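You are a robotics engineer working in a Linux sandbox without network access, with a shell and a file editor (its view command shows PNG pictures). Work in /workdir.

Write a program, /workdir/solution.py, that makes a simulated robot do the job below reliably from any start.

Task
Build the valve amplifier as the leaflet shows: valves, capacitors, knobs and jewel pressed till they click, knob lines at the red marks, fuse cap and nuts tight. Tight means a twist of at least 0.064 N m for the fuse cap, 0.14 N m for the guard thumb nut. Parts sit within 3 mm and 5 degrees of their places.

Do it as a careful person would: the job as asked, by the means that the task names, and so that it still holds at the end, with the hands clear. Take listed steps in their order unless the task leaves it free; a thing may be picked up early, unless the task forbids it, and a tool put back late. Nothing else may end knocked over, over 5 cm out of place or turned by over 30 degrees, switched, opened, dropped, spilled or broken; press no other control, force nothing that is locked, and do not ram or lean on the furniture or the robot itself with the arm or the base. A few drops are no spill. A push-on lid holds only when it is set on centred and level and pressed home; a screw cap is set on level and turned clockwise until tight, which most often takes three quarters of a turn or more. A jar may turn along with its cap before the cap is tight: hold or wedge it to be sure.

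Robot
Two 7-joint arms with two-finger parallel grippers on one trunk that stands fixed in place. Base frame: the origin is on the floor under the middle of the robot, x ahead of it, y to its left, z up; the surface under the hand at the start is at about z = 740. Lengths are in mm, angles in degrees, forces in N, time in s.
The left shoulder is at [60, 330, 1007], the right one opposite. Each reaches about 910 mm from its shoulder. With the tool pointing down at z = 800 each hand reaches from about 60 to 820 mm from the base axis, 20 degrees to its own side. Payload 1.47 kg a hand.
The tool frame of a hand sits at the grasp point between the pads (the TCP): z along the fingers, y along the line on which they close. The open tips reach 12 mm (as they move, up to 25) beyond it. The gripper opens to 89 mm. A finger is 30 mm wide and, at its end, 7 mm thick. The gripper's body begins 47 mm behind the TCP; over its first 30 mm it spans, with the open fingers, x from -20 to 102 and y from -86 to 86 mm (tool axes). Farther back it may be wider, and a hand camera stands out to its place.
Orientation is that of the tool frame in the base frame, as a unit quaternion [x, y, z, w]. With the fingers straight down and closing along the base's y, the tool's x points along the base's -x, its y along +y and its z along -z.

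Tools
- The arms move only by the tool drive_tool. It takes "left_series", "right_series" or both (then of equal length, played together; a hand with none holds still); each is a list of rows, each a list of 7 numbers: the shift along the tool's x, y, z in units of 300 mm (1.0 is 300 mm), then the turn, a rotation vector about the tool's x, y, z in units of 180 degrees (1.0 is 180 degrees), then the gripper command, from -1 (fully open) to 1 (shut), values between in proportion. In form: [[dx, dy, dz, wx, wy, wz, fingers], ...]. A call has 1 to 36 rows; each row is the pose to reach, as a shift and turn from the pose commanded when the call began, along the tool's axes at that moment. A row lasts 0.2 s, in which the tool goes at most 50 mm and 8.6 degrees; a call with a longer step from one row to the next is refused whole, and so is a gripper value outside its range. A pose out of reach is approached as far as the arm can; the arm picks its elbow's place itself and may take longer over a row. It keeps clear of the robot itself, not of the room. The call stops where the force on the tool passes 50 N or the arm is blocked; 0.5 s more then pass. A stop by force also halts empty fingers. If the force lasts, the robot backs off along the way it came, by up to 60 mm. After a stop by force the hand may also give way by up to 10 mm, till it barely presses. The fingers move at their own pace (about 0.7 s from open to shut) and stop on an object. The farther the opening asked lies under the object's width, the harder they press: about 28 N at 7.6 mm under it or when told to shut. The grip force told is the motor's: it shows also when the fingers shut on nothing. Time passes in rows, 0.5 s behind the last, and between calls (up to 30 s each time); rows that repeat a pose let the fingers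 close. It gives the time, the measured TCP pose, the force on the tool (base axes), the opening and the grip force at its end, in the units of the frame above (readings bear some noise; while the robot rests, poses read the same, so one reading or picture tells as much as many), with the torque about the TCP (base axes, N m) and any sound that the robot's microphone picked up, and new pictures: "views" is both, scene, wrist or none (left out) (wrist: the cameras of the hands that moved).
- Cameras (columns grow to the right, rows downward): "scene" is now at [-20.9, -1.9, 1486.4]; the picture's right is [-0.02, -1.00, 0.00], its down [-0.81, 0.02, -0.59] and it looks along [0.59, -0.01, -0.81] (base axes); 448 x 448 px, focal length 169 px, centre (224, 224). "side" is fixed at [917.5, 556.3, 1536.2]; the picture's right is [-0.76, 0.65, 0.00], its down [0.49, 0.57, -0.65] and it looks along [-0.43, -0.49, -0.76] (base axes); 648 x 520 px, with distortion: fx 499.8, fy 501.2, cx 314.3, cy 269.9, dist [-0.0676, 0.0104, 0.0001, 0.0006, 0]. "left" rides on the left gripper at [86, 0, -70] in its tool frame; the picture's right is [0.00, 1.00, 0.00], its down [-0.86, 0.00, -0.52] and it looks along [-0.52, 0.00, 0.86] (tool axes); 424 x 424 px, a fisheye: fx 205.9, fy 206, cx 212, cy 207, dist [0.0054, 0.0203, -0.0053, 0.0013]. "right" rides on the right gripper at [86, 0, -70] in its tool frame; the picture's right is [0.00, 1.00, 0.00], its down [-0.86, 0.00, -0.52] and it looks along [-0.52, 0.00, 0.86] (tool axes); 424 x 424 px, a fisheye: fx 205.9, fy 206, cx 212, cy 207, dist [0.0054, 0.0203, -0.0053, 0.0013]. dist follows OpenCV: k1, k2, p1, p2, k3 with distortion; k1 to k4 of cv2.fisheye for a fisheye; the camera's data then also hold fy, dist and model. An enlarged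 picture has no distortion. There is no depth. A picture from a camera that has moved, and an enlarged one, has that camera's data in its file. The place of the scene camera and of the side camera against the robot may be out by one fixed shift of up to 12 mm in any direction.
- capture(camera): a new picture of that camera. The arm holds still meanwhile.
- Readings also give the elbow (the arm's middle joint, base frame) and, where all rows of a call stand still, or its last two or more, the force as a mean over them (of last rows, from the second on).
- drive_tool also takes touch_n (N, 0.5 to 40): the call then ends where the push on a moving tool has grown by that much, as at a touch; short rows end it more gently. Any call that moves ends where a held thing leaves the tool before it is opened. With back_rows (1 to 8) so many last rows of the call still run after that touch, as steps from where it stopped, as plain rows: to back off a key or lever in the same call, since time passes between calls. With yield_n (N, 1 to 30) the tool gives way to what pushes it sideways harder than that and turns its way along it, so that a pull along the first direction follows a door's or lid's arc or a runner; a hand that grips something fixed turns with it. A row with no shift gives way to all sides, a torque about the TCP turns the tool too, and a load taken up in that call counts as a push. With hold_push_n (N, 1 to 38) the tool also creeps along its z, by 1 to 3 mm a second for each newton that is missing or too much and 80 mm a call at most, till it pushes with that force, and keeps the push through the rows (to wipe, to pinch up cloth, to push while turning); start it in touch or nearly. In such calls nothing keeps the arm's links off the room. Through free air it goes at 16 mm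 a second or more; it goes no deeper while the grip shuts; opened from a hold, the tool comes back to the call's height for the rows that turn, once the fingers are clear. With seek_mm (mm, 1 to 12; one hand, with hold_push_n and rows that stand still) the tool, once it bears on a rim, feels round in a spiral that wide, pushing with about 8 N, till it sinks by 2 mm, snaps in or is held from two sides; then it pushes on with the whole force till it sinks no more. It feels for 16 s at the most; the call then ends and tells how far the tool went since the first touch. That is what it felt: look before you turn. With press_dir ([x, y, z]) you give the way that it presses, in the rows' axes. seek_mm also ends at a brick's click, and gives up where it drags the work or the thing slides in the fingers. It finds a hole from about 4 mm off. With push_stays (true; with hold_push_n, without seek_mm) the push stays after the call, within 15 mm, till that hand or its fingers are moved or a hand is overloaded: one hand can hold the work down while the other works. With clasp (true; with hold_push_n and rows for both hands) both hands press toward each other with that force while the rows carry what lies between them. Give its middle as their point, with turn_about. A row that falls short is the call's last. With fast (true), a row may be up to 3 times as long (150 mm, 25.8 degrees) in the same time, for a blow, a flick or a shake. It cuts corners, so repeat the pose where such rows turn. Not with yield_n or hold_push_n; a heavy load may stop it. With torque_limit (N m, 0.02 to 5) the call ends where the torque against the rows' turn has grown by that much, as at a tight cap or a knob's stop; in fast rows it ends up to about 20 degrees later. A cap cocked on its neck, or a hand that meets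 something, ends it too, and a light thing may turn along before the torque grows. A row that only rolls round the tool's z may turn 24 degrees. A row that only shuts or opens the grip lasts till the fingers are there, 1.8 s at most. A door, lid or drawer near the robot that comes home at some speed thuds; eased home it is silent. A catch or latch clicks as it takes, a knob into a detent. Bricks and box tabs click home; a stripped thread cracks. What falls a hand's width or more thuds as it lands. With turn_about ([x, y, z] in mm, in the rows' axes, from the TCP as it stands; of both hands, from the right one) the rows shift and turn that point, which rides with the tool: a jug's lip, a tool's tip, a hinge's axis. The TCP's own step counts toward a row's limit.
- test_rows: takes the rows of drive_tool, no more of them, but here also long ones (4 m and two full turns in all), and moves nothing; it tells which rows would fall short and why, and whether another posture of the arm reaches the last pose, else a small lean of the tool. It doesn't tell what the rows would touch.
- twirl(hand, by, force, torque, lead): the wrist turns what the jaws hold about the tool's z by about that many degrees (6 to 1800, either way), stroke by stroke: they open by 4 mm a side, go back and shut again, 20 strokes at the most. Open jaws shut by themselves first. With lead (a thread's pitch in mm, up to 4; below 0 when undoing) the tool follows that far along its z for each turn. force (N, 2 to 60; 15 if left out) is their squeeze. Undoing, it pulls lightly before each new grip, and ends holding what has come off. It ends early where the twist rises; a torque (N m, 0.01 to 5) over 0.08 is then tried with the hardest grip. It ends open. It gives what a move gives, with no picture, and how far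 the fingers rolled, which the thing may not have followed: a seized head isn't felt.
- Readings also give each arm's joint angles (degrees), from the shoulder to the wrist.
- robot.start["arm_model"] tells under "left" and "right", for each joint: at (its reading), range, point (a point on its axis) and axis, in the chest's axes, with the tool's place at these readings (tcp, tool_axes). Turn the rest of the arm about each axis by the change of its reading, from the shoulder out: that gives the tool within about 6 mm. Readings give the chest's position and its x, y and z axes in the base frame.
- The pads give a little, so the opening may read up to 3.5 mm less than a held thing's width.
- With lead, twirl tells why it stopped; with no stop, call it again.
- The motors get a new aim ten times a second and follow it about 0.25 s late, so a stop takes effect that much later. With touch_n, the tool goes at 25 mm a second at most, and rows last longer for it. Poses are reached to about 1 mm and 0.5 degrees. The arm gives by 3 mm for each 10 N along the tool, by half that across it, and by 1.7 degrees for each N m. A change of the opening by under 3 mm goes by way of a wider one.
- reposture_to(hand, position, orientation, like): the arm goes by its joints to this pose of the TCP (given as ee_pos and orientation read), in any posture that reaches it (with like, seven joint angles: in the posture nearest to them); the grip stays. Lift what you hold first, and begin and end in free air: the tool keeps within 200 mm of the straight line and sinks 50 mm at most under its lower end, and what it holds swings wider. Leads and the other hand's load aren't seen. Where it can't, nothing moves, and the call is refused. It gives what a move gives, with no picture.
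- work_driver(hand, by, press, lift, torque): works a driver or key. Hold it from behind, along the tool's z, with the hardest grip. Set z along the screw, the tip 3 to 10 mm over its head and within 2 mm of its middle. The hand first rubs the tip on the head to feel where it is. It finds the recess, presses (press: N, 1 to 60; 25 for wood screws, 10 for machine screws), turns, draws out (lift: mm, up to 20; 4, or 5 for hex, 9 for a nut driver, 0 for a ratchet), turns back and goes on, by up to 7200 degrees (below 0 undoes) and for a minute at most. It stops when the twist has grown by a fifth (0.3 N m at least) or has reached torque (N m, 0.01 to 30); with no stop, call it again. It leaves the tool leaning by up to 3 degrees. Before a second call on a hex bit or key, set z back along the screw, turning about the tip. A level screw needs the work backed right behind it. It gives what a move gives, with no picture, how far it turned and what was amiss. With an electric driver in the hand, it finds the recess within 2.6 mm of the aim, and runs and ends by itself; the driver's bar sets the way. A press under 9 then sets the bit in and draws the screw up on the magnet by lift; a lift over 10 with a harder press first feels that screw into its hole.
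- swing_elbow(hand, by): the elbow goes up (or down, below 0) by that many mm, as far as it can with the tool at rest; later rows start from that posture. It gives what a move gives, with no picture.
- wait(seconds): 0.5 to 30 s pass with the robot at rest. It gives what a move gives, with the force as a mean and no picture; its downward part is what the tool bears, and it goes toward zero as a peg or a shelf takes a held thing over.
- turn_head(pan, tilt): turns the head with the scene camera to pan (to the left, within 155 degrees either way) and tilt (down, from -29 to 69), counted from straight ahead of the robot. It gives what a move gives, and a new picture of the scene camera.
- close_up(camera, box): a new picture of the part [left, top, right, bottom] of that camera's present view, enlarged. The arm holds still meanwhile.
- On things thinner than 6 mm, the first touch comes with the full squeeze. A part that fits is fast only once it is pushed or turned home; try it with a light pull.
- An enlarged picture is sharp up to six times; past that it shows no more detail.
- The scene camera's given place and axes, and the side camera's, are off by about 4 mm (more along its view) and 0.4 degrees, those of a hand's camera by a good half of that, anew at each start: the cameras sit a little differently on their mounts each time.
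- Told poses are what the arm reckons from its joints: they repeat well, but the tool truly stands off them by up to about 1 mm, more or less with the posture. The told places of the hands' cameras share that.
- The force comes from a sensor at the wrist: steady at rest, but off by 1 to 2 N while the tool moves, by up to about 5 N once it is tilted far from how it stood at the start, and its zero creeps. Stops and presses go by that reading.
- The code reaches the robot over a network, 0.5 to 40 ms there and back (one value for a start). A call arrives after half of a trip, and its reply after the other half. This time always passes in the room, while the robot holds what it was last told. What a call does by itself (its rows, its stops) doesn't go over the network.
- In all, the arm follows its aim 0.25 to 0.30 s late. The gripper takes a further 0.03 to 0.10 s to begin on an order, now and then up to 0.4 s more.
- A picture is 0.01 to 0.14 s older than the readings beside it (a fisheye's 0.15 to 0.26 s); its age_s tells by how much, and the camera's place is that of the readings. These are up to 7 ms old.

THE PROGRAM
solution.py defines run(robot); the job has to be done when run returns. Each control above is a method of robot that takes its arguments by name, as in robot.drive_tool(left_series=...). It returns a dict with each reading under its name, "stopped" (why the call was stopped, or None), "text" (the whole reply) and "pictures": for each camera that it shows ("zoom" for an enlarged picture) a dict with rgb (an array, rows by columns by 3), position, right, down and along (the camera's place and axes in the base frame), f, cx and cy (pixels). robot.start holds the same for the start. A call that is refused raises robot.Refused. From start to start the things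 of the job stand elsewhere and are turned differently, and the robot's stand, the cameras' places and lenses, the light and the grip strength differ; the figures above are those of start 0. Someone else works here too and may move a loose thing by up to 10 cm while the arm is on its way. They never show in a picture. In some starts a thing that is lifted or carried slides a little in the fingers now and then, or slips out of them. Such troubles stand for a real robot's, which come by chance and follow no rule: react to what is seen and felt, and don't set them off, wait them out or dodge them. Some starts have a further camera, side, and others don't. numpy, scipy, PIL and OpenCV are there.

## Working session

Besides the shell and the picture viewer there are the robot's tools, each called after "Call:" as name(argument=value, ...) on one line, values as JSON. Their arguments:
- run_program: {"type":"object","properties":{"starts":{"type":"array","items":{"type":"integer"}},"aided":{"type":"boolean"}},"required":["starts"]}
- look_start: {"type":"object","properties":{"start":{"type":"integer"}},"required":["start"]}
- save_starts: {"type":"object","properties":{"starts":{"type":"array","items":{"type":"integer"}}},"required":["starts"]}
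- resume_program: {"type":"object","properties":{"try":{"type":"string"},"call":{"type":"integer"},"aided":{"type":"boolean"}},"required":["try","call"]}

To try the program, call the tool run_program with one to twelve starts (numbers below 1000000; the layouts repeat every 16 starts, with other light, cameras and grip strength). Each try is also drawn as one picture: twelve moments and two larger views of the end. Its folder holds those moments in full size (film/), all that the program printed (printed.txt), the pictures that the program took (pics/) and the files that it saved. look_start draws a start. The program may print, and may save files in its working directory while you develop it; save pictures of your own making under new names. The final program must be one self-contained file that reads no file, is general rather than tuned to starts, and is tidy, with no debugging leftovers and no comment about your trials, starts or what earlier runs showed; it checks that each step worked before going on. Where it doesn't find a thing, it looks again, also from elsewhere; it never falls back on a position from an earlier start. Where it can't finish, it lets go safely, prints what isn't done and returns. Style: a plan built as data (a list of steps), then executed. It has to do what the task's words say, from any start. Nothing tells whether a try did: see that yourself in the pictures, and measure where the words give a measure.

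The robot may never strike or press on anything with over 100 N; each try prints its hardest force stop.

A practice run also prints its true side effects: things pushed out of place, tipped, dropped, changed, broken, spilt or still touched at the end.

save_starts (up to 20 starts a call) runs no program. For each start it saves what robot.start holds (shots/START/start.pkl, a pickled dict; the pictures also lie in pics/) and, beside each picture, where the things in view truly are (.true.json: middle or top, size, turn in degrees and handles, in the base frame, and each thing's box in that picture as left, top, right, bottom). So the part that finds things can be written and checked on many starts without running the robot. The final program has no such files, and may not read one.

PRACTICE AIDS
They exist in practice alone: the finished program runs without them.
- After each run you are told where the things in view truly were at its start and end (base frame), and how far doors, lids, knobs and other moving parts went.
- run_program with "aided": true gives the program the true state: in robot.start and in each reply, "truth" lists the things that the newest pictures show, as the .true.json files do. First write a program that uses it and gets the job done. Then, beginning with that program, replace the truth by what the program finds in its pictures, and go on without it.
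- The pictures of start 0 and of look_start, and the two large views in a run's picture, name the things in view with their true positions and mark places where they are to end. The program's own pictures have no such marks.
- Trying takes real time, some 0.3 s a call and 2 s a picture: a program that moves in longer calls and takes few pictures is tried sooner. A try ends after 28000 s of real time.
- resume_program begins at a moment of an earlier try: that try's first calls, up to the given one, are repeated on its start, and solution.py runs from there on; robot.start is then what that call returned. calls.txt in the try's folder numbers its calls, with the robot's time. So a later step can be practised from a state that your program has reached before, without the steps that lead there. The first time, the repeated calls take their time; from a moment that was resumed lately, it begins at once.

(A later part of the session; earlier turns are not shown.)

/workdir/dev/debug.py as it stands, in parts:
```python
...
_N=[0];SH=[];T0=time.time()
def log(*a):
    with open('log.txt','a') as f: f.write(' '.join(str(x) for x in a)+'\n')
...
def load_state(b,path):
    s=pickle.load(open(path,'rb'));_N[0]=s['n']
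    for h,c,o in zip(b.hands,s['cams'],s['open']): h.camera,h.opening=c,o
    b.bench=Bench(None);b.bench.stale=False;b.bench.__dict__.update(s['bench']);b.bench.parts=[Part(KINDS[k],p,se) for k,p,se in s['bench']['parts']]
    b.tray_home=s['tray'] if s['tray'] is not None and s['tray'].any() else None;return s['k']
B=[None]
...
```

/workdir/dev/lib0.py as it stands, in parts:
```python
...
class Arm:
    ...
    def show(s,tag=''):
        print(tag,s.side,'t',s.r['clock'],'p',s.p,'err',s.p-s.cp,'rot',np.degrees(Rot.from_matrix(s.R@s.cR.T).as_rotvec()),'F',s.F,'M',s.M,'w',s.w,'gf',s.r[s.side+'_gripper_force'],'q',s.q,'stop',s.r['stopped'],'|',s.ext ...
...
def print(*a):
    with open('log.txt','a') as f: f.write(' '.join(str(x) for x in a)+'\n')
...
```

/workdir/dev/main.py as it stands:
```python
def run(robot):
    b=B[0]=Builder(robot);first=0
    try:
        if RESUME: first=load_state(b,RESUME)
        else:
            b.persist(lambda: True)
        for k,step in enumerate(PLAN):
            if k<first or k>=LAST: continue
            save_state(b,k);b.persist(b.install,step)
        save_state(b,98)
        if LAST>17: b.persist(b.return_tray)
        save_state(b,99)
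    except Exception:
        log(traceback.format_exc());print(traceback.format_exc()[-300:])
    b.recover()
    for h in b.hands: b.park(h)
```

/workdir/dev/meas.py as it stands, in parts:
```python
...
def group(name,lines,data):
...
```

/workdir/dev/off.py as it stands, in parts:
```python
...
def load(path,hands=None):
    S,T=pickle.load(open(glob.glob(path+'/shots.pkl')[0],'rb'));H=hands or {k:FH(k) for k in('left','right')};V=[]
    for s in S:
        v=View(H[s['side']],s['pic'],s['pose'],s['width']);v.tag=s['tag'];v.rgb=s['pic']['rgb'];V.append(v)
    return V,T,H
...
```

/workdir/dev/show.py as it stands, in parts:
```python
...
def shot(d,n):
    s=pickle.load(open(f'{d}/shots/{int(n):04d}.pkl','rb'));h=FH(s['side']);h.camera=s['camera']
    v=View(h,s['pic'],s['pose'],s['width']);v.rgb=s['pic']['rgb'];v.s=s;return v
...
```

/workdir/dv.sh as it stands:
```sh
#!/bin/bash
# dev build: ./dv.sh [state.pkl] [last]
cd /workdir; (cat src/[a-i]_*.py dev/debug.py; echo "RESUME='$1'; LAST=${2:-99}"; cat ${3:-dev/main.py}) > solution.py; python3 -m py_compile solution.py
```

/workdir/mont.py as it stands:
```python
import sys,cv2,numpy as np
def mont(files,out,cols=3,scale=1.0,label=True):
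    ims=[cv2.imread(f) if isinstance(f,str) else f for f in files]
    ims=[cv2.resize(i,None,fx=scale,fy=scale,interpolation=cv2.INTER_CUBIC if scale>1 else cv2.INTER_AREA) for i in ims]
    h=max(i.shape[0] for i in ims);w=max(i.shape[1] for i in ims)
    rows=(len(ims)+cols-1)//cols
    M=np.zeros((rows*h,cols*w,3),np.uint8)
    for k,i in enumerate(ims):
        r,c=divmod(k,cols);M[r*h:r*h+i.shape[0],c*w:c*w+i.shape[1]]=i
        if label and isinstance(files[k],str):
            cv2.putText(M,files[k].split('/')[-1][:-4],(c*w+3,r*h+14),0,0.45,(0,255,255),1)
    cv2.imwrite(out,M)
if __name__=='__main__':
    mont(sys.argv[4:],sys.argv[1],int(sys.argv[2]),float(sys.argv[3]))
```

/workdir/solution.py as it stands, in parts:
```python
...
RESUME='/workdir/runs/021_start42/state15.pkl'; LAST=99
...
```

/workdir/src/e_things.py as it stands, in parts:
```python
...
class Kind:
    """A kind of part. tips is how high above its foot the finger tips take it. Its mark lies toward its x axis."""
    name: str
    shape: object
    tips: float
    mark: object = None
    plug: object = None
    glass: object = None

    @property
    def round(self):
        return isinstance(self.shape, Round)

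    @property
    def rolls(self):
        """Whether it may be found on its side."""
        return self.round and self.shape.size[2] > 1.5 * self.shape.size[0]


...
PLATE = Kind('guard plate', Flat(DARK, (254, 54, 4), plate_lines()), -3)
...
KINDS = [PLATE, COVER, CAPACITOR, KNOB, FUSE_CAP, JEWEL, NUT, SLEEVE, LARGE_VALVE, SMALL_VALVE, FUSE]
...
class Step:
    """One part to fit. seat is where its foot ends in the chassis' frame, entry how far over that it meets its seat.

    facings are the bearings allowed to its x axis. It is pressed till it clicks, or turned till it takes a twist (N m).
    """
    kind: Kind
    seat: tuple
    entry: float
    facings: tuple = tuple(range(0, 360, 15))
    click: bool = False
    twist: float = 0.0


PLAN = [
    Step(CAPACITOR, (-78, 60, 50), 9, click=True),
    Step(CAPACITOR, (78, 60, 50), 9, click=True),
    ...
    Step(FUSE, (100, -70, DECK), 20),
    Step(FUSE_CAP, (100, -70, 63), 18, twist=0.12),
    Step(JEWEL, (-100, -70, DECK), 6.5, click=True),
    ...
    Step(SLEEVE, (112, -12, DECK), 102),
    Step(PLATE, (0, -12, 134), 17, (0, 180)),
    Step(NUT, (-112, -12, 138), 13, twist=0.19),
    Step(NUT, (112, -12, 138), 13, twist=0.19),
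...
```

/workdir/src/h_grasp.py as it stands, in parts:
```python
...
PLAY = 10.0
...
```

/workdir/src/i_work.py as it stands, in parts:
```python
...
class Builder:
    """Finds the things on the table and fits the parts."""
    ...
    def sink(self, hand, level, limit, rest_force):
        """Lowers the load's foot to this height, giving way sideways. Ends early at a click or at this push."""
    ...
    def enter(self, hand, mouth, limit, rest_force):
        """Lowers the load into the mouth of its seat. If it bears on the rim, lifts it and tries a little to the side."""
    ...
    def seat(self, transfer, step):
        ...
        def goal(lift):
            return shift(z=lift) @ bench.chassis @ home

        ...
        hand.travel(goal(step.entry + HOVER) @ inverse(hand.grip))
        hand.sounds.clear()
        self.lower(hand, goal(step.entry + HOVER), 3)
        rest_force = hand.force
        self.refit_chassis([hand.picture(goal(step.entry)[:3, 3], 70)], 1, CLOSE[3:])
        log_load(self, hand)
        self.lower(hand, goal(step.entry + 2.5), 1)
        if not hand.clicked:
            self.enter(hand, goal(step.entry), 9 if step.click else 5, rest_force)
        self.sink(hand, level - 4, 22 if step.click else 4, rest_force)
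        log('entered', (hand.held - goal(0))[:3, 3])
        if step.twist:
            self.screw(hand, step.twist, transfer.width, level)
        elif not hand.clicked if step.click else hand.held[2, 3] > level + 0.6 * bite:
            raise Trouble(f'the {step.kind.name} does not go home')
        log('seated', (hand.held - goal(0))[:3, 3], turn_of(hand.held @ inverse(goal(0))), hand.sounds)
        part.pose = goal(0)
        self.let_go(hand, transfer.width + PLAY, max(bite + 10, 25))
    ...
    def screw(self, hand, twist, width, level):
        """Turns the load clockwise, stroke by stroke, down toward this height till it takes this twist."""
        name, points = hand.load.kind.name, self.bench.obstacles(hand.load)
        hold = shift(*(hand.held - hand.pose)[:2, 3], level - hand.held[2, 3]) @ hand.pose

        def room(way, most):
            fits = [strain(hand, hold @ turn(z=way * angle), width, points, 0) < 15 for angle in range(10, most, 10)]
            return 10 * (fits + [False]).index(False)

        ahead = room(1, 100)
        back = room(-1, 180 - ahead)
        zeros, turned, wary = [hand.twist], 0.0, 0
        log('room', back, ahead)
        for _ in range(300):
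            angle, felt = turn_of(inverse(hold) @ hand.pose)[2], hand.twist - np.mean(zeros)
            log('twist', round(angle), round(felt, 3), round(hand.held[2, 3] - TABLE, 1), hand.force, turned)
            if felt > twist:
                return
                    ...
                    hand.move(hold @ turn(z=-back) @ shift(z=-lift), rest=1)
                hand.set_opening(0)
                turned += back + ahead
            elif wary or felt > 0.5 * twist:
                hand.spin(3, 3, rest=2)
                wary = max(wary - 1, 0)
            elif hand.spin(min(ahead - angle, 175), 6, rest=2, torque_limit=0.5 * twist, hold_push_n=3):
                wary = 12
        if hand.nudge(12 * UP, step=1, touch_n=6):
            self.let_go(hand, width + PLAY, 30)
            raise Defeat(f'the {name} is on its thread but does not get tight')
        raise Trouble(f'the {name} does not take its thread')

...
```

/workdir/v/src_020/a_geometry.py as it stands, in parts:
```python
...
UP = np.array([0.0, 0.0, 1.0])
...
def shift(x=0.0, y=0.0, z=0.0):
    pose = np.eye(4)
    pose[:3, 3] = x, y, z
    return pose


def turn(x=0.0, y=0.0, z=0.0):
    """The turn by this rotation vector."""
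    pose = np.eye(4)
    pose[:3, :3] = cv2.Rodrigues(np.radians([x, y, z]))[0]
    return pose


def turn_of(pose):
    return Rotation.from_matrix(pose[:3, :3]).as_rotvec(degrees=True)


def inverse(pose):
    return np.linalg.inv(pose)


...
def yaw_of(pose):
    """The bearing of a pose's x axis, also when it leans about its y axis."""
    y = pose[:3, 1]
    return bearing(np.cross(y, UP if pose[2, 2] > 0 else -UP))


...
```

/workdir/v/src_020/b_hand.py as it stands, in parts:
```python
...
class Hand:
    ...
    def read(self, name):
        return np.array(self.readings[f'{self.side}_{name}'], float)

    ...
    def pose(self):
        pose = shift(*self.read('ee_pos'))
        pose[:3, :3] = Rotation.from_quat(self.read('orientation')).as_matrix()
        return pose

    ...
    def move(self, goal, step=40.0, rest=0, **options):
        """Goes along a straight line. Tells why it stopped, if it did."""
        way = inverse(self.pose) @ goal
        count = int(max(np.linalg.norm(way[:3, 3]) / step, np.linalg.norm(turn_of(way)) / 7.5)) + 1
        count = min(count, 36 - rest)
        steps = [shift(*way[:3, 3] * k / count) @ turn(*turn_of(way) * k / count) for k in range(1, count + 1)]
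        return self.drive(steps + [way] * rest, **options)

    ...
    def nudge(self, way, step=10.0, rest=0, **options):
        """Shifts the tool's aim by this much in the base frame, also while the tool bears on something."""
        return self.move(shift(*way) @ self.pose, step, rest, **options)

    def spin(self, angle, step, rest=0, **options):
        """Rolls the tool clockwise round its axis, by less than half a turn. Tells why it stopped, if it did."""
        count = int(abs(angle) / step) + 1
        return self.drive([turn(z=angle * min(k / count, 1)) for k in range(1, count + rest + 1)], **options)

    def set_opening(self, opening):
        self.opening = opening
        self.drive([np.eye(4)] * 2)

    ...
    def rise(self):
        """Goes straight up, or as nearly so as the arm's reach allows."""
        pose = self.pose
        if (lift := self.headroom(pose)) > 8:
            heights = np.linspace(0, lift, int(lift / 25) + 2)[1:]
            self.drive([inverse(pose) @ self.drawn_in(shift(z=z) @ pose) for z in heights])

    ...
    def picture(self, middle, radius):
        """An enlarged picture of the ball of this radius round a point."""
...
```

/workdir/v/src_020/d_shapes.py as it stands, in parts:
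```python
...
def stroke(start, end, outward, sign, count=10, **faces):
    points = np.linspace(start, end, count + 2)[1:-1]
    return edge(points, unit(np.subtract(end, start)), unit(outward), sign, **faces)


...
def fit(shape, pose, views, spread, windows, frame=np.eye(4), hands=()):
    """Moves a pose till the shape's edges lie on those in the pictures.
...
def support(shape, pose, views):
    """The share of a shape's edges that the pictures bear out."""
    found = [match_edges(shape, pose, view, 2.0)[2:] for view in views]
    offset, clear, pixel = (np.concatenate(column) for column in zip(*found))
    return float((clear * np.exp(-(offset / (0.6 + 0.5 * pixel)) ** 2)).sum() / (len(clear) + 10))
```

```bash
cd /workdir && cut -c1-900 runs/022_start42/log.txt; tail -22 runs/022_start42/calls.txt
```

```text
TWIRL {'by': 400, 'force': 25, 'torque': 0.2, 'lead': 1.25} 
 clock: 1426.1
left_ee_pos: [648.5, -34.7, 907.0]
left_orientation: [-0.538, 0.843, 0.0, 0.001]
left_contact_force: [1.0, -1.1, -0.8]
left_mean force: [0.92, -0.86, -0.75]
left_moment: [0.16, 0.14, 0.0]
left_grip_width: 30.9
left_gripper_force: 0.0
left_joint angles: [23.8, 54.1, 18.1, 47.5, -15.0, 80.2, -77.5]
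left_elbow: [297.0, 206.9, 1139.1]
right_ee_pos: [300.5, -560.1, 1080.1]
right_orientation: [0.941, -0.339, -0.002, 0.004]
right_contact_force: [-0.5, -0.3, 0.0]
right_mean force: [-0.47, -0.29, 0.06]
right_moment: [0.04, -0.06, -0.01]
right_grip_width: 36.0
right_gripper_force: 0.0
right_joint angles: [-42.2, -28.2, -0.9, 124.9, -0.9, 83.3, -3.3]
right_elbow: [-9.0, -268.9, 1289.9]
chest position: [-0.0, 0.1, 1006.9]
chest axes: [[1.0, 0.0, 0.0], [0.0, 1.0, 0.0], [0.0, 0.0, 1.0]]
head pan, tilt: [2.7, 48.1]
fingers rolled: 400.0
strokes: 5 
 {'stopped': None, 'clock': 1426.1, 'left_ee_pos': [648.5, -34.7, 907.0], 'left_orientation': [-0.538, 0.843, 0.0, 0.001], 'left_contact_force': [1.0, -1.1, -0.8], 'left_mean force': [0.92, -0.86, -0.75], 'left_moment': [0.16, 0.14, 0.0], 'left_grip_width': 30.9, 'left_gripper_force': 0.0, 'left_joint angles': [23.8, 54.1, 18.1, 47.5, -15.0, 80.2, -77.5], 'left_elbow': [297.0, 206.9, 1139.1], 'chest position': [-0.0, 0.1, 1006.9], 'chest axes': [[1.0, 0.0, 0.0], [0.0, 1.0, 0.0], [0.0, 0.0, 1.0]], 'head pan, tilt': [2.7, 48.1], 'fingers rolled': 400.0, 'strokes': 5}
TWIRL {'by': 60, 'force': 60, 'torque': 0.2, 'lead': 1.25} 
 clock: 1438.5
left_ee_pos: [648.1, -34.9, 906.9]
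left_orientation: [-0.439, 0.898, 0.002, 0.001]
left_contact_force: [0.6, -0.9, -0.9]
left_mean force: [0.49, -1.01, -0.83]
left_moment: [0.13, 0.08, -0.01]
left_grip_width: 30.9
left_gripper_force: 0.1
left_joint angles: [23.1, 54.3, 20.0, 47.5, -16.5, 80.4, -90.0]
left_elbow: [298.0, 209.0, 1137.9]
right_ee_pos: [300.5, -560.1, 1080.1]
right_orientation: [0.941, -0.339, -0.002, 0.004]
right_contact_force: [-0.8, -0.4, 0.1]
right_mean force: [-0.48, -0.29, 0.02]
right_moment: [0.07, -0.11, 0.0]
right_grip_width: 36.0
right_gripper_force: 0.0
right_joint angles: [-42.2, -28.2, -0.9, 124.9, -0.9, 83.3, -3.3]
right_elbow: [-9.0, -268.9, 1289.9]
chest position: [-0.0, 0.1, 1006.9]
chest axes: [[1.0, 0.0, 0.0], [0.0, 1.0, 0.0], [0.0, 0.0, 1.0]]
head pan, tilt: [2.7, 48.1]
fingers rolled: 11.0
strokes: 2
stopped: the twist at the wrist rose to the torque asked for 
 {'stopped': 'the twist at the wrist rose to the torque asked for', 'clock': 1438.5, 'left_ee_pos': [648.1, -34.9, 906.9], 'left_orientation': [-0.439, 0.898, 0.002, 0.001], 'left_contact_force': [0.6, -0.9, -0.9], 'left_mean force': [0.49, -1.01, -0.83], 'left_moment': [0.13, 0.08, -0.01], 'left_grip_width': 30.9, 'left_gripper_force': 0.1, 'left_joint angles': [23.1, 54.3, 20.0, 47.5, -16.5, 80.4, -90.0], 'left_elbow': [298.0, 209.0, 1137.9], 'chest position': [-0.0, 0.1, 1006.9], 'chest axes': [[1.0, 0.0, 0.0], [0.0, 1.0, 0.0], [0.0, 0.0, 1.0]], 'head pan, tilt': [2.7, 48.1], 'fingers rolled': 11.0, 'strokes': 2}
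TWIRL {'by': 60, 'force': 60, 'torque': 0.3} 
 clock: 1446.0
left_ee_pos: [647.8, -33.9, 907.2]
left_orientation: [0.07, 0.998, 0.003, 0.001]
left_contact_force: [0.9, -1.0, -0.9]
left_mean force: [0.69, -0.65, -1.05]
left_moment: [0.14, 0.12, -0.01]
left_grip_width: 29.6
left_gripper_force: 0.1
left_joint angles: [19.5, 55.3, 28.5, 47.7, -23.7, 81.3, -147.6]
left_elbow: [304.1, 217.2, 1135.9]
right_ee_pos: [300.5, -560.1, 1080.1]
right_orientation: [0.941, -0.339, -0.002, 0.004]
right_contact_force: [-0.3, -0.2, 0.2]
right_mean force: [-0.54, -0.3, 0.1]
right_moment: [0.04, -0.03, -0.02]
right_grip_width: 36.0
right_gripper_force: 0.1
right_joint angles: [-42.2, -28.2, -0.9, 124.9, -0.9, 83.3, -3.3]
right_elbow: [-9.0, -268.9, 1289.9]
chest position: [-0.0, 0.1, 1006.9]
chest axes: [[1.0, 0.0, 0.0], [0.0, 1.0, 0.0], [0.0, 0.0, 1.0]]
head pan, tilt: [2.7, 48.1]
fingers rolled: 60.0
strokes: 1 
 {'stopped': None, 'clock': 1446.0, 'left_ee_pos': [647.8, -33.9, 907.2], 'left_orientation': [0.07, 0.998, 0.003, 0.001], 'left_contact_force': [0.9, -1.0, -0.9], 'left_mean force': [0.69, -0.65, -1.05], 'left_moment': [0.14, 0.12, -0.01], 'left_grip_width': 29.6, 'left_gripper_force': 0.1, 'left_joint angles': [19.5, 55.3, 28.5, 47.7, -23.7, 81.3, -147.6], 'left_elbow': [304.1, 217.2, 1135.9], 'chest position': [-0.0, 0.1, 1006.9], 'chest axes': [[1.0, 0.0, 0.0], [0.0, 1.0, 0.0], [0.0, 0.0, 1.0]], 'head pan, tilt': [2.7, 48.1], 'fingers rolled': 60.0, 'strokes': 1}
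TWIRL {'by': 30, 'force': 60, 'torque': 0.16} 
 clock: 1466.9
left_ee_pos: [646.9, -34.4, 906.8]
left_orientation: [-0.207, 0.978, 0.001, 0.002]
left_contact_force: [0.7, -0.8, -0.7]
left_mean force: [0.73, -0.79, -1.15]
left_moment: [0.11, 0.1, -0.01]
left_grip_width: 29.6
left_gripper_force: 0.0
left_joint angles: [21.3, 54.2, 23.7, 48.6, -19.5, 80.3, -116.9]
left_elbow: [300.1, 214.1, 1140.1]
right_ee_pos: [300.5, -560.1, 1080.1]
right_orientation: [0.941, -0.339, -0.002, 0.004]
right_contact_force: [-0.5, 0.0, 0.2]
right_mean force: [-0.6, -0.2, 0.01]
right_moment: [0.0, -0.06, -0.01]
right_grip_width: 36.0
right_gripper_force: 0.0
right_joint angles: [-42.2, -28.2, -0.9, 124.9, -0.9, 83.3, -3.3]
right_elbow: [-9.0, -268.9, 1289.9]
chest position: [-0.0, 0.1, 1006.9]
chest axes: [[1.0, 0.0, 0.0], [0.0, 1.0, 0.0], [0.0, 0.0, 1.0]]
head pan, tilt: [2.7, 48.1]
fingers rolled: 18.0
strokes: 2
stopped: the twist at the wrist rose to the torque asked for 
 {'stopped': 'the twist at the wrist rose to the torque asked for', 'clock': 1466.9, 'left_ee_pos': [646.9, -34.4, 906.8], 'left_orientation': [-0.207, 0.978, 0.001, 0.002], 'left_contact_force': [0.7, -0.8, -0.7], 'left_mean force': [0.73, -0.79, -1.15], 'left_moment': [0.11, 0.1, -0.01], 'left_grip_width': 29.6, 'left_gripper_force': 0.0, 'left_joint angles': [21.3, 54.2, 23.7, 48.6, -19.5, 80.3, -116.9], 'left_elbow': [300.1, 214.1, 1140.1], 'chest position': [-0.0, 0.1, 1006.9], 'chest axes': [[1.0, 0.0, 0.0], [0.0, 1.0, 0.0], [0.0, 0.0, 1.0]], 'head pan, tilt': [2.7, 48.1], 'fingers rolled': 18.0, 'strokes': 2}
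   #803 1468.1 l drive 2  p[647.  -34.7 906.9] F[ 1.8 -1.7 -1.1] M[ 0.14  0.14 -0.01] w19.0 q=[  24  -20   80 -117] 
   #804 1469.4 l drive 4  p[647.3 -34.5 906.9] F[ 0.6 -0.8 -0.2] M[0.15 0.16 0.14] w19.7 q=[  24  -20   80 -120] 
   #805 1470.7 l drive 4  p[647.3 -34.4 906.9] F[ 0.5 -0.5 -0.9] M[0.04 0.06 0.13] w19.7 q=[  24  -20   80 -122] 
   #806 1472.1 l drive 4  p[647.2 -34.3 906.9] F[ 0.4 -0.9 -0.4] M[0.24 0.15 0.13] w20.1 q=[  25  -20   80 -125] 
   #807 1473.4 l drive 4  p[647.1 -34.3 906.9] F[ 0.6 -0.8 -1. ] M[0.21 0.11 0.1 ] w20.1 q=[  25  -21   80 -128] 
   #808 1474.8 l drive 4  p[647.3 -34.2 906.9] F[ 2.1 -1.8 -1. ] M[0.13 0.1  0.09] w20.1 q=[  26  -21   80 -131] 
   #809 1476.1 l drive 4  p[647.3 -34.1 906.8] F[ 1.7 -1.7 -1.4] M[0.18 0.09 0.02] w20.1 q=[  26  -22   80 -134] 
   #810 1477.4 l drive 4  p[647.2 -34.  906.9] F[ 0.   0.2 -0.4] M[0.14 0.13 0.03] w20.1 q=[  27  -22   80 -137] 
   #811 1478.8 l drive 4  p[647.3 -34.  906.9] F[ 0.4 -0.3 -1.2] M[0.21 0.07 0.04] w19.7 q=[  27  -22   81 -140] 
   #812 1480.1 l drive 4  p[648.  -34.  906.8] F[ 0.8  0.8 -1.6] M[ 0.23  0.08 -0.01] w19.7 q=[  27  -23   81 -142] 
   #813 1481.4 l drive 4  p[647.7 -34.  906.8] F[ 2.2  0.9 -1.3] M[0.16 0.06 0.08] w19.0 q=[  28  -23   81 -145] 
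   #814 1482.8 l drive 4  p[647.9 -33.9 906.8] F[ 0.7  1.3 -0.9] M[0.27 0.1  0.12] w19.7 q=[  28  -23   82 -148] 
   #815 1484.1 l drive 4  p[647.9 -33.8 906.8] F[-0.1  1.8 -1.2] M[0.25 0.11 0.15] w19.7 q=[  29  -24   81 -151] 
   #816 1485.5 l drive 4  p[648.1 -33.9 906.7] F[ 0.4  2.  -0.8] M[0.21 0.08 0.13] w19.7 q=[  29  -24   82 -154] 
   #817 1486.8 l drive 4  p[647.8 -33.8 906.7] F[-0.1  1.9 -0.5] M[0.32 0.06 0.08] w20.1 q=[  29  -24   82 -157] 
   #818 1488.1 l drive 4  p[648.1 -33.8 906.7] F[ 2.4  1.8 -1. ] M[0.2  0.16 0.1 ] w20.1 q=[  30  -25   82 -160] 
894 1393.2 s drive_tool
895 1394.4 s drive_tool
896 1426.1 s twirl
897 1438.5 s twirl
898 1446.0 s twirl
899 1466.9 s twirl
900 1468.1 s drive_tool
901 1469.4 s drive_tool
902 1470.7 s drive_tool
903 1472.1 s drive_tool
904 1473.4 s drive_tool
905 1474.8 s drive_tool
906 1476.1 s drive_tool
907 1477.4 s drive_tool
908 1478.8 s drive_tool
909 1480.1 s drive_tool
910 1481.4 s drive_tool
911 1482.8 s drive_tool
912 1484.1 s drive_tool
913 1485.5 s drive_tool
914 1486.8 s drive_tool
915 1488.1 s drive_tool
```

```bash
cd /workdir && cat > dev/m_twirl.py <<'EOF'
def nut(h):
    h.picture(h.pose[:3,3],30)
    t=[t for t in pickle.load(open(f'shots/{_N[0]:04d}.pkl','rb'))['truth'] if t['name'].endswith('nut') and t['centre'][2]>860]
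    log('NUT',[(x['yaw'],x['centre'],x['foot_top_z']) for x in t],'hand yaw',round(yaw_of(h.pose),1), 'twist',h.twist)
def run(robot):
    b=B[0]=Builder(robot);load_state(b,RESUME)
    h=b.hands[1];h.opening=0;hold=h.pose
    nut(h)
    for lim,step in [(0.05,3),(0.08,3),(0.11,3),(0.14,3),(0.17,3),(0.2,3),(0.2,6),(0.23,6),(0.26,6),(0.26,12),(0.3,23),(0.4,23)]:
        s=h.spin(100,step,rest=2,torque_limit=lim)
        log('LIM',lim,step,s);nut(h)
        h.set_opening(30);h.move(hold,rest=1);h.set_opening(0);nut(h)
    h.set_opening(30);h.rise()
EOF
./dv.sh /workdir/runs/021_start42/state15.pkl 99 dev/m_twirl.py
```

```text
(no output)
```

Call:
resume_program(try="021_start42", call=895, aided=true)

```text
start 42: the program ran to its end; ended at 1496 s after 75 calls; force stops 0; side effects: none; picture: runs/023_start42/film.png
truly, at the start (base frame, mm): amplifier chassis middle [609.0, -10.0, 815.0], turned 163.0 degrees; guard plate middle [754.0, 316.0, 757.0], turned -87.0 degrees; transformer cover middle [668.0, 402.0, 771.0], turned -94.0 degrees; fuse middle [600.0, 224.0, 762.0], turned -87.0 degrees; spacer sleeve middle [675.0, 288.0, 788.0], turned -87.0 degrees; spacer sleeve middle [678.0, 228.0, 788.0], turned -87.0 degrees; fuse cap middle [572.0, 258.0, 757.0], turned -132.0 degrees; guard thumb nut middle [426.0, 356.0, 747.0], turned -30.0 degrees; guard thumb nut middle [465.0, 308.0, 747.0], turned 47.0 degrees; large valve middle [786.0, -178.0, 776.0], turned 97.0 degrees; small valve middle [651.0, -180.0, 767.0], turned 28.0 degrees; capacitor middle [633.0, -369.0, 773.0], turned 19.0 degrees; pointer knob middle [596.0, -264.0, 755.0], turned -70.0 degrees; large valve middle [879.0, -313.0, 776.0], turned 100.0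 degrees; small valve middle [641.0, -309.0, 773.0], turned 137.0 degrees; capacitor middle [695.0, -444.0, 773.0], turned -145.0 degrees
truly, at the end (base frame, mm): amplifier chassis middle [544.0, 6.0, 815.0], turned 153.0 degrees; guard plate middle [549.0, 17.0, 876.0], turned -27.0 degrees; transformer cover middle [517.0, -48.0, 814.0], turned -27.0 degrees; spacer sleeve middle [649.0, -34.0, 831.0], turned -177.0 degrees; spacer sleeve middle [450.0, 68.0, 831.0], turned -86.0 degrees; fuse cap middle [487.0, 114.0, 814.0], turned 104.0 degrees; guard thumb nut middle [649.0, -34.0, 885.0], turned -50.0 degrees; guard thumb nut middle [465.0, 308.0, 747.0], turned 47.0 degrees; large valve middle [569.0, 8.0, 826.0], turned 154.0 degrees; small valve middle [493.0, 47.0, 817.0], turned 154.0 degrees; capacitor middle [586.0, -82.0, 819.0], turned -54.0 degrees; pointer knob middle [545.0, 85.0, 800.0], turned 152.0 degrees; large valve middle [530.0, 29.0, 825.0], turned 154.0 degrees; small valve middle [607.0, -10.0, 817.0], turned 151.0 degrees; capacitor middle [447.0, -12.0, 817.0], turned -172.0 degrees; pointer knob middle [607.0, 53.0, 800.0], turned 153.0 degrees
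```

```bash
cd /workdir && grep -E "^(NUT|LIM)" runs/023_start42/log.txt | cut -c1-200
```

```text
NUT [(19.0, [649.0, -34.0, 885.0], [878.0, 892.0])] hand yaw 53.1 twist -0.01
LIM 0.05 3 stopped in row 14 (left hand): the torque grew by the amount asked; the commanded pose is now the measured one
NUT [(-20.0, [649.0, -34.0, 885.0], [878.0, 892.0])] hand yaw 14.9 twist -0.04
NUT [(-20.0, [649.0, -34.0, 885.0], [878.0, 892.0])] hand yaw 53.5 twist 0.0
LIM 0.08 3 stopped in row 4 (left hand): the torque grew by the amount asked; the commanded pose is now the measured one
NUT [(-30.0, [649.0, -34.0, 885.0], [878.0, 892.0])] hand yaw 43.2 twist -0.04
NUT [(-30.0, [649.0, -34.0, 885.0], [878.0, 892.0])] hand yaw 53.1 twist -0.02
LIM 0.11 3 stopped in row 5 (left hand): the torque grew by the amount asked; the commanded pose is now the measured one
NUT [(-33.0, [649.0, -34.0, 885.0], [878.0, 892.0])] hand yaw 42.1 twist 0.02
NUT [(-33.0, [649.0, -34.0, 885.0], [878.0, 892.0])] hand yaw 53.1 twist -0.01
LIM 0.14 3 stopped in row 7 (left hand): the torque grew by the amount asked; the commanded pose is now the measured one
NUT [(-37.0, [649.0, -34.0, 885.0], [878.0, 892.0])] hand yaw 36.5 twist -0.03
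NUT [(-37.0, [649.0, -34.0, 885.0], [878.0, 892.0])] hand yaw 53.2 twist 0.01
LIM 0.17 3 stopped in row 8 (left hand): the torque grew by the amount asked; the commanded pose is now the measured one
NUT [(-40.0, [649.0, -34.0, 885.0], [878.0, 892.0])] hand yaw 32.6 twist -0.08
NUT [(-40.0, [649.0, -34.0, 885.0], [878.0, 892.0])] hand yaw 53.2 twist 0.0
LIM 0.2 3 stopped in row 10 (left hand): the torque grew by the amount asked; the commanded pose is now the measured one
NUT [(-43.0, [649.0, -34.0, 885.0], [878.0, 892.0])] hand yaw 27.8 twist -0.02
NUT [(-43.0, [649.0, -34.0, 885.0], [878.0, 892.0])] hand yaw 53.0 twist 0.0
LIM 0.2 6 stopped in row 6 (left hand): the torque grew by the amount asked; the commanded pose is now the measured one
NUT [(-45.0, [649.0, -34.0, 885.0], [878.0, 892.0])] hand yaw 25.5 twist -0.04
NUT [(-45.0, [649.0, -34.0, 885.0], [878.0, 892.0])] hand yaw 53.1 twist 0.0
LIM 0.23 6 None
NUT [(-47.0, [649.0, -34.0, 885.0], [878.0, 892.0])] hand yaw -46.8 twist 0.09
NUT [(-47.0, [649.0, -34.0, 885.0], [878.0, 892.0])] hand yaw 52.9 twist 0.03
LIM 0.26 6 None
NUT [(-48.0, [649.0, -34.0, 885.0], [878.0, 892.0])] hand yaw -47.0 twist 0.09
NUT [(-48.0, [649.0, -34.0, 885.0], [878.0, 892.0])] hand yaw 53.1 twist 0.0
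LIM 0.26 12 None
NUT [(-49.0, [649.0, -34.0, 885.0], [878.0, 892.0])] hand yaw -46.7 twist 0.06
NUT [(-49.0, [649.0, -34.0, 885.0], [878.0, 892.0])] hand yaw 52.7 twist 0.02
LIM 0.3 23 None
NUT [(-50.0, [649.0, -34.0, 885.0], [878.0, 892.0])] hand yaw -47.3 twist -0.01
NUT [(-50.0, [649.0, -34.0, 885.0], [878.0, 892.0])] hand yaw 53.3 twist 0.02
LIM 0.4 23 None
NUT [(-50.0, [649.0, -34.0, 885.0], [878.0, 892.0])] hand yaw -46.9 twist 0.07
NUT [(-50.0, [649.0, -34.0, 885.0], [878.0, 892.0])] hand yaw 53.1 twist 0.01
```

```bash
cd /workdir && cp -r src v/src_021
python3 - <<'EOF'
import re
p='src/i_work.py';s=open(p).read()
a=s.index("        ahead = room(1, 100)");b=s.index("        if hand.nudge(12 * UP, step=1, touch_n=6):")
s=s[:a]+'''        def regrip():
            hand.set_opening(width + PLAY)
            for lift in (2, 0):
                hand.move(hold @ turn(z=-back) @ shift(z=-lift), rest=1)
            hand.set_opening(0)

        def takes(torque, step, **options):
            if (angle := turn_of(inverse(hold) @ hand.pose)[2]) > ahead - 60 or step < 6:
                regrip()
                angle = -back
            stopped = hand.spin(min(ahead - angle, 33 * step, 175), step, rest=2, torque_limit=torque, **options)
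            log('twist', torque, round(turn_of(inverse(hold) @ hand.pose)[2] - angle), hand.read('gripper_force'), stopped)
            return 'torque' in (stopped or '')

        ahead = room(1, 100)
        back = room(-1, 180 - ahead)
        log('room', back, ahead)
        for _ in range(3600 // max(back + ahead, 60)):
            if takes(0.5 * twist + 0.025, 6, hold_push_n=3) and takes(twist + 0.02, 3):
                takes(1.25 * twist + 0.03, 3)
                return
'''+s[b:]
open(p,'w').write(s)
p='src/e_things.py';s=open(p).read()
s=s.replace('twist=0.12','twist=0.064').replace('twist=0.19','twist=0.14')
open(p,'w').write(s)
EOF
grep -h "^room" runs/02[01]_start*/log.txt | sort | uniq -c; awk '/^STATE 14/{f=1} /^STATE 15/{f=0} f' runs/021_start42/log.txt | grep -v "#" | cut -c1-150
```

```text
      1 room 10 90
      6 room 100 10
      2 room 110 10
      2 room 20 90
      1 room 30 80
      1 room 50 70
     21 room 80 90
STATE 14 call 729 wall 1085
STEP ['guard plate'] 1059.0
confirm guard plate [-0.44 -0.29  0.02] support 0.8 [753.32 315.31 755.19]
transfer guard plate left True 4.1 lean 0 0 [549.06  16.17 874.  ]
confirm last guard plate [0.31 0.55 0.15] -0.1 support 0.6
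chassis [-0.71 -0.19  0.  ] 0.01 support 0.54
chassis [ 0.21  0.42 -0.  ] 0.01 support 0.44
   INHAND err [ 0.25 -0.58 -0.06] tilt 0 0.1 yaw 
aligned [-0.4   0.44  2.33] [ 0.04 -0.29 -0.4 ]
   sink 153.3 [ 0.2 -0.4 -0.3]
   sink 151.6 [-0.4 -0.6  0. ]
   sink 150.2 [ 0.  -0.7 -0.1]
   sink 149.2 [-0.1 -0.5  0.7]
   sink 148.6 [ 0.6 -0.5  2.5]
   sink 147.1 [-0.3  0.3  2.8]
   sink 147.1 [-0.3  0.3  2.8]
   sink 145.5 [ 0.1 -0.4  2.7]
   sink 144.0 [0.5 0.9 3.7]
   sink 142.5 [0.4 0.  2.4]
   sink 142.5 [-1.2 -0.3  4.9]
entered [-0.08  0.01  8.53]
TROUBLE the guard plate does not go home
STEP ['guard plate'] 1121.2
confirm guard plate [ 0.03 -1.38  0.03] support 0.79 [754.03 315.41 755.37]
transfer guard plate left True 4.1 lean 0 0 [548.34  15.98 874.  ]
confirm last guard plate [0.23 0.77 0.12] -0.1 support 0.65
chassis [-0.03 -0.04  0.  ] -0.02 support 0.52
chassis [ 0.04  0.34 -0.  ] -0.01 support 0.41
   INHAND err [-0.52 -0.65  0.38] tilt 0 0.3 yaw 
aligned [-0.06 -0.34  2.68] [-0.29 -0.02 -0.04]
   sink 153.7 [-0.4  0.3  0.3]
   sink 152.2 [-0.4  0.3  0.1]
   sink 150.5 [-0.4  0.3 -0.1]
   sink 149.1 [-0.5  0.1  0.2]
   sink 147.3 [0.  0.7 0.3]
   sink 147.3 [0.  0.7 0.3]
   sink 135.9 [-0.1  0.5 -0.3]
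   sink 134.8 [0.2 0.4 0.2]
   sink 134.7 [0.5 0.7 2. ]
   sink 134.7 [-1.   1.1  5. ]
entered [0.69 0.19 0.69]
seated [0.69 0.19 0.69] [ 0.1   0.12 -0.04] []
after support 0.41 TRUTH [ -0.12 -13.26 136.  ] foot 134.0 tilt 0 yaw -180
```

```bash
cd /workdir && python3 - <<'EOF'
p='src/i_work.py';s=open(p).read()
a=s.index("        def regrip():");b=s.index("        if hand.nudge(12 * UP, step=1, touch_n=6):")
s=s[:a]+'''        def takes(torque, step, **options):
            """Takes a new grip and makes one stroke. Tells whether the twist rose to this torque."""
            hand.set_opening(width + PLAY)
            for lift in (2, 0):
                hand.move(hold @ turn(z=-back) @ shift(z=-lift), rest=1)
            hand.set_opening(0)
            stopped = hand.spin(min(back + ahead, 33 * step), step, rest=2, torque_limit=torque, **options)
            log('twist', round(torque, 3), round(turn_of(inverse(hold) @ hand.pose)[2] + back), hand.read('gripper_force'), stopped)
            return 'torque' in (stopped or '')

        ahead, snug = room(1, 100), 0.5 * twist + 0.025
        back = room(-1, 180 - ahead)
        log('room', back, ahead)
        hand.spin(ahead, 6, rest=2, torque_limit=snug, hold_push_n=3)
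        for _ in range(3600 // max(back + ahead, 60)):
            if takes(snug, 6, hold_push_n=3) and takes(twist + 0.02, 3):
                takes(1.25 * twist + 0.03, 3)
                return
'''+s[b:]
s=s.replace("self.enter(hand, goal(step.entry), 9 if step.click else 5, rest_force)","self.enter(hand, goal(step.entry), min(step.push, 9), rest_force)")
s=s.replace("self.sink(hand, level - 4, 22 if step.click else 4, rest_force)","self.sink(hand, level - 4, step.push, rest_force)")
open(p,'w').write(s)
p='src/e_things.py';s=open(p).read()
s=s.replace("click=True)","push=22, click=True)").replace("Step(PLATE, (0, -12, 134), 17, (0, 180))","Step(PLATE, (0, -12, 134), 17, (0, 180), push=10)")
s=s.replace("    click: bool = False\n","    push: float = 4.5\n    click: bool = False\n")
s=s.replace('''    facings are the bearings allowed to its x axis. It is pressed till it clicks, or turned till it takes a twist (N m).
''','''    facings are the bearings allowed to its x axis, and push is the most that it is pressed with.
    It may have to click, or to be turned till it takes a twist (N m).
''')
open(p,'w').write(s)
p='src/b_hand.py';s=open(p).read()
a=s.index("    @property\n    def twist");b=s.index("    @property\n    def dropped")
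s=s[:a]+s[b:]
open(p,'w').write(s)
EOF
cat dev/show.py; ls dev; grep -n "INHAND" -B4 runs/021_start41/log.txt | tail -40 | cut -c1-150
```

```text
import sys,pickle,cv2,numpy as np
sys.path.insert(0,'/workdir')
exec(open('/workdir/dev/off.py').read())
def shot(d,n):
    s=pickle.load(open(f'{d}/shots/{int(n):04d}.pkl','rb'));h=FH(s['side']);h.camera=s['camera']
    v=View(h,s['pic'],s['pose'],s['width']);v.rgb=s['pic']['rgb'];v.s=s;return v
if __name__=='__main__':
    d=sys.argv[1];ims=[];plain='-p' in sys.argv
    for n in [a for a in sys.argv[2:] if a!='-p']:
        v=shot(d,n);s=v.s
        items=[] if plain else [(KINDS[k].shape,p) for k,p,se in s['parts'] if not (s['load'] and False)]+([(CHASSIS,s['chassis'])] if s['chassis'] is not None else [])
        if s['load'] and not plain: items.append((KINDS[s['load'][0]].shape,s['pose']@s['load'][1]))
        im=draw(v,items,scale=1.0);im=cv2.resize(im,(500,500));cv2.putText(im,n,(5,20),0,.7,(255,255,0),2);ims.append(im)
    c=min(len(ims),3);ims+=[0*ims[0]]*(-len(ims)%c)
    cv2.imwrite('v/show.png',np.vstack([np.hstack(ims[i:i+c]) for i in range(0,len(ims),c)]))
ba.py
ba_views.pkl
debug.py
e1.py
e10.py
e11.py
e2.py
e3.py
e4.py
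e5.py
e6.py
e7.py
e8.py
e9.py
lib0.py
load.py
m_twirl.py
main.py
meas.py
meas2.py
meas3.py
off.py
show.py
t1.py
t10.py
t11.py
t12.py
t13.py
t14.py
t15.py
t2.py
t3.py
t4.py
t5.py
t6.py
t7.py
t8.py
t9.py
1068-   #672 941.5 r drive 36 {'touch_n': 3} p[350.6  -7.9 845.2] F[0.7 0.6 0.3] M[-0.08  0.1   0.01] w25.6 q=[  6  -1  42 108] 
1069-   #673 picture
1070-chassis [-0.07 -0.03  0.  ] -0.04 support 0.67
1071:   INHAND err [ 0.67 -0.39  0.13] tilt 0 0.2 yaw -0.5
--
1127-   #707 982.6 l drive 2  p[ 493.3   55.4 1014.8] F[-0.4  0.2  0.5] M[-0.02 -0.06  0.  ] w15.2 q=[  5   0  72 -12] 
1128-   #708 986.2 l drive 15 {'touch_n': 3} p[493.7  54.9 977.3] F[-0.5  0.2  0.4] M[-0.03 -0.07  0.  ] w15.2 q=[  5  -1  67 -12] 
1129-   #709 picture
1130-chassis [ 0.72  0.13 -0.  ] 0.0 support 0.8
1131:   INHAND err [-0.17 -0.37  0.04] tilt 0 0.1 yaw 
--
1195-   #746 1042.1 l drive 2  p[ 336.3 -104.7 1014.8] F[-0.4  0.4  0.2] M[-0.05 -0.06  0.  ] w16.0 q=[ 4 -1 73 13] 
1196-   #747 1045.7 l drive 15 {'touch_n': 3} p[ 336.  -103.2  978. ] F[-0.5  0.1  0.4] M[-0.01 -0.07  0.  ] w16.0 q=[ 4 -1 67 13] 
1197-   #748 picture
1198-chassis [ 0.38 -0.26 -0.  ] 0.06 support 0.8
1199:   INHAND err [ 0.35 -0.75 -0.28] tilt 0 0.0 yaw 
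--
1258-   #784 1098.1 l drive 4  p[416.1 -24.8 964.5] F[-0.5  0.1 -0.4] M[-0.02 -0.05  0.  ] w54.0 q=[ -5   0  64 -90] 
1259-   #785 1102.1 l drive 17 {'touch_n': 3} p[415.6 -23.6 921.9] F[-0.5  0.  -0.5] M[-0.01 -0.07  0.  ] w54.0 q=[ -4   0  58 -90] 
1260-   #786 picture
1261-chassis [ 0.15 -0.24 -0.  ] 0.0 support 0.43
1262:   INHAND err [-4.96  0.07  0.35] tilt 0 0.2 yaw 
--
1465-   #892 1227.4 l drive 4  p[414.7 -24.7 964.3] F[-0.1 -0.5  0. ] M[ 0.07 -0.01  0.01] w54.0 q=[ 1  0 63 90] 
1466-   #893 1231.2 l drive 16 {'touch_n': 3} p[415.2 -24.9 922.3] F[-0.4 -0.2 -0.3] M[ 0.03 -0.04  0.  ] w54.0 q=[ 1  0 57 90] 
1467-   #894 picture
1468-chassis [-0.    0.15 -0.  ] 0.05 support 0.51
1469:   INHAND err [0.44 0.44 3.79] tilt 1 0.2 yaw 
--
1520-   #925 1269.1 l drive 2  p[494.2  54.8 971.1] F[-0.4  0.   0.8] M[ 0.01 -0.06  0.  ] w19.6 q=[ 1  0 65 18] 
1521-   #926 1272.7 l drive 15 {'touch_n': 3} p[493.3  54.4 933.5] F[-0.4 -0.1  0.7] M[ 0.02 -0.04  0.  ] w19.6 q=[ 1  0 59 18] 
1522-   #927 picture
1523-chassis [ 0.63 -0.28  0.  ] -0.02 support 0.76
1524:   INHAND err [ 0.79 -0.89 -0.11] tilt 0 0.2 yaw 
--
1730-   #1055 1563.3 l drive 2  p[ 335.8 -103.3  971.1] F[ 0.  -0.1  1.1] M[0.02 0.01 0.  ] w19.6 q=[  2  -1  66 -17] 
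1731-   #1056 1566.8 l drive 15 {'touch_n': 3} p[ 336.9 -103.5  933.2] F[-0.2 -0.1  1. ] M[ 0.03 -0.01  0.  ] w19.6 q=[  2  -1  60 -17] 
1732-   #1057 picture
1733-chassis [ 0.03 -0.57 -0.  ] -0.01 support 0.7
1734:   INHAND err [-0.33 -1.08 -0.49] tilt 1 0.0 yaw 
```

```bash
cd /workdir && cat dev/off.py; cat > dev/t16.py <<'EOF'
import sys,glob,re
sys.argv=['x']
exec(open('/workdir/dev/show.py').read().split("if __name__")[0])
for d in sorted(glob.glob('runs/02[01]_start*')):
    L=open(d+'/log.txt').read().splitlines()
    for i,l in enumerate(L):
        if 'INHAND' in l:
            n=[int(re.search(r'#(\d+)',x).group(1)) for x in L[i-3:i] if 'picture' in x][-1]
            v=shot(d,n)
            if KINDS[v.s['load'][0]] is not PLATE: continue
            tool=v.s['pose'];held=tool@v.s['load'][1]
            o=f'{d} {n} {l.strip()[:36]:38} before {support(PLATE.shape,held,[v]):.2f}'
            for sp in [(6,0.5,4,0.3,2,0.3),(6,0.01,0.01,0,0,0)]:
                p=fit(PLATE.shape,held,[v],sp,(9,9,6,4,3,2,1.5,1),frame=tool)
                o+=f' | {np.round((p-held)[:3,3]@tool[:3,:3],1)} {np.round(turn_of(inverse(held)@p),1)} {support(PLATE.shape,p,[v]):.2f}'
            print(o)
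EOF
python3 dev/t16.py; python3 dev/show.py runs/021_start41 786 894 781 
```

```text
import pickle,glob,numpy as np,cv2,sys,time,os
sys.path.insert(0,'/workdir');os.chdir('/workdir')
from mont import mont
np.set_printoptions(precision=2,suppress=True,linewidth=200)
LOG=[]
def log(*a): LOG.append(' '.join(str(x) for x in a))
for f in sorted(glob.glob('src/[a-h]_*.py')): exec(compile(open(f).read(),f,'exec'))
class FR: start=pickle.load(open('shots/0/start.pkl','rb'))
def FH(side): return Hand(FR,dict(FR.start),side)
def load(path,hands=None):
    S,T=pickle.load(open(glob.glob(path+'/shots.pkl')[0],'rb'));H=hands or {k:FH(k) for k in('left','right')};V=[]
    for s in S:
        v=View(H[s['side']],s['pic'],s['pose'],s['width']);v.tag=s['tag'];v.rgb=s['pic']['rgb'];V.append(v)
    return V,T,H
def tpose(t): return standing(t['centre'][0],t['centre'][1],t['foot_top_z'][0],t['yaw'])
def draw(v,items,scale=1.5,gain=1.3,crop=None):
    im=cv2.resize(np.clip(v.rgb[:,:,::-1]*gain,0,255).astype(np.uint8),None,fx=scale,fy=scale,interpolation=cv2.INTER_CUBIC)
    for shape,pose in items:
        P=edges_seen(shape,pose,v)[0]
        if not len(P): continue
        U=v.project(P)
        for u,ok in zip(U,v.shows(U)): cv2.circle(im,(int((u[0]+.5)*scale),int((u[1]+.5)*scale)),1,(0,255,0) if ok else (0,0,255),-1)
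    if crop:
        u=(v.project(apply(pose,UP*shape.size[2]/2))+.5)*scale;im=cv2.getRectSubPix(im,(crop,crop),tuple(u))
    return im
def calib(V,T,H,tag='chassis'):
    ch=[t for t in T if 'chassis' in t['name']][0];C=[v for v in V if v.tag==tag]
    p=fit(CHASSIS,tpose(ch),C,(20,20,0,0,0,5),(6,6,4,3,2,1.5,1,1),hands=list(H.values()));return p,C
def bench(n):
    c,tr,P,bare,cl=pickle.load(open(f'v/bench{n}.pkl','rb'));B=Bench(c)
    B.trays,B.parts,B.clutter,B.stale=tr,[Part(KINDS[k],p) for k,p in P],cl,False;return B
runs/020_start32 802 INHAND err [ 0.52 -0.35  0.24] tilt    before 0.60 | [-0.8  0.1  0. ] [ 0.   0.1 -0.1] 0.66 | [-0.7  0.   0. ] [ 0.  0. -0.] 0.65
runs/020_start33 735 INHAND err [-0.1  -0.23  0.71] tilt    before 0.64 | [-0.8 -0.1  0. ] [-0.   0.  -0.2] 0.76 | [-0.7 -0.   0. ] [-0.  0. -0.] 0.69
runs/020_start34 1060 INHAND err [-0.37 -0.1   0.33] tilt    before 0.75 | [-0.4 -0.1  0.2] [ 0.  -0.  -0.1] 0.78 | [-0.1 -0.   0. ] [ 0.  0. -0.] 0.76
runs/020_start35 725 INHAND err [-1.47  0.84  4.57] tilt    before 0.19 | [-6.9  0.1  1.8] [0.  0.6 0. ] 0.21 | [-5.9 -0.   0. ] [-0.  0. -0.] 0.20
runs/020_start37 1045 INHAND err [ 0.61 -0.21  0.03] tilt    before 0.49 | [-0.6 -0.1  0.3] [-0.  -0.1 -0.1] 0.53 | [-0.4 -0.   0. ] [-0.  0. -0.] 0.51
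runs/021_start38 772 INHAND err [ 0.42  0.38 -0.18] tilt    before 0.53 | [-0.3  0.1 -0.8] [ 0.  -0.5 -0.2] 0.57 | [-0.6 -0.  -0. ] [ 0. -0. -0.] 0.56
runs/021_start39 910 INHAND err [ 0.13 -0.63  0.43] tilt    before 0.48 | [ 0.9  0.  -0.8] [ 0.  -0.2 -0.1] 0.51 | [ 0.2 -0.  -0. ] [-0.  0. -0.] 0.47
runs/021_start40 699 INHAND err [-0.53 -0.24 -0.54] tilt    before 0.43 | [ 0.4 -0.1 -0.9] [ 0.  -0.  -0.1] 0.53 | [-0.5 -0.  -0. ] [ 0. -0. -0.] 0.48
runs/021_start41 786 INHAND err [-4.96  0.07  0.35] tilt    before 0.32 | [-0.5 -0.1 -0.1] [-0.  -1.1  0.1] 0.40 | [-5.2  0.  -0. ] [ 0. -0.  0.] 0.60
runs/021_start41 894 INHAND err [0.44 0.44 3.79] tilt 1 0   before 0.25 | [-0.5 -0.1  3.2] [-0.   0.1 -0.1] 0.61 | [ 2.8 -0.   0. ] [-0.  0.  0.] 0.27
runs/021_start42 750 INHAND err [ 0.25 -0.58 -0.06] tilt    before 0.52 | [ 0.2  0.2 -0.7] [ 0.   0.3 -0.1] 0.57 | [-0.4  0.  -0. ] [0. 0. 0.] 0.54
runs/021_start42 788 INHAND err [-0.52 -0.65  0.38] tilt    before 0.48 | [-0.6  0.2 -0.2] [ 0.   0.6 -0. ] 0.56 | [-0.1  0.   0. ] [0. 0. 0.] 0.48
runs/021_start43 854 INHAND err [ 1.32 -1.03  1.12] tilt    before 0.52 | [ 1.1 -0.1 -0.2] [ 0.  -0.2 -0. ] 0.58 | [ 0.6 -0.  -0. ] [-0. -0. -0.] 0.56
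runs/021_start44 960 INHAND err [0.7  0.32 0.66] tilt 0 0   before 0.53 | [ 0.5  0.  -0.7] [ 0.   0.2 -0.1] 0.55 | [ 0.2 -0.  -0. ] [ 0. -0. -0.] 0.53
runs/021_start45 816 INHAND err [1.32 1.41 0.92] tilt 0 0   before 0.63 | [ 0.5  0.1 -0.2] [ 0.  -0.1 -0.2] 0.66 | [ 0.4 -0.  -0. ] [ 0. -0. -0.] 0.64Traceback (most recent call last):
  File "/workdir/dev/show.py", line 10, in <module>
    v=shot(d,n);s=v.s
  File "/workdir/dev/show.py", line 5, in shot
    s=pickle.load(open(f'{d}/shots/{int(n):04d}.pkl','rb'));h=FH(s['side']);h.camera=s['camera']
                  ~~~~^^^^^^^^^^^^^^^^^^^^^^^^^^^^^^^^^^^^
FileNotFoundError: [Errno 2] No such file or directory: 'runs/021_start41/shots/0781.pkl'
```

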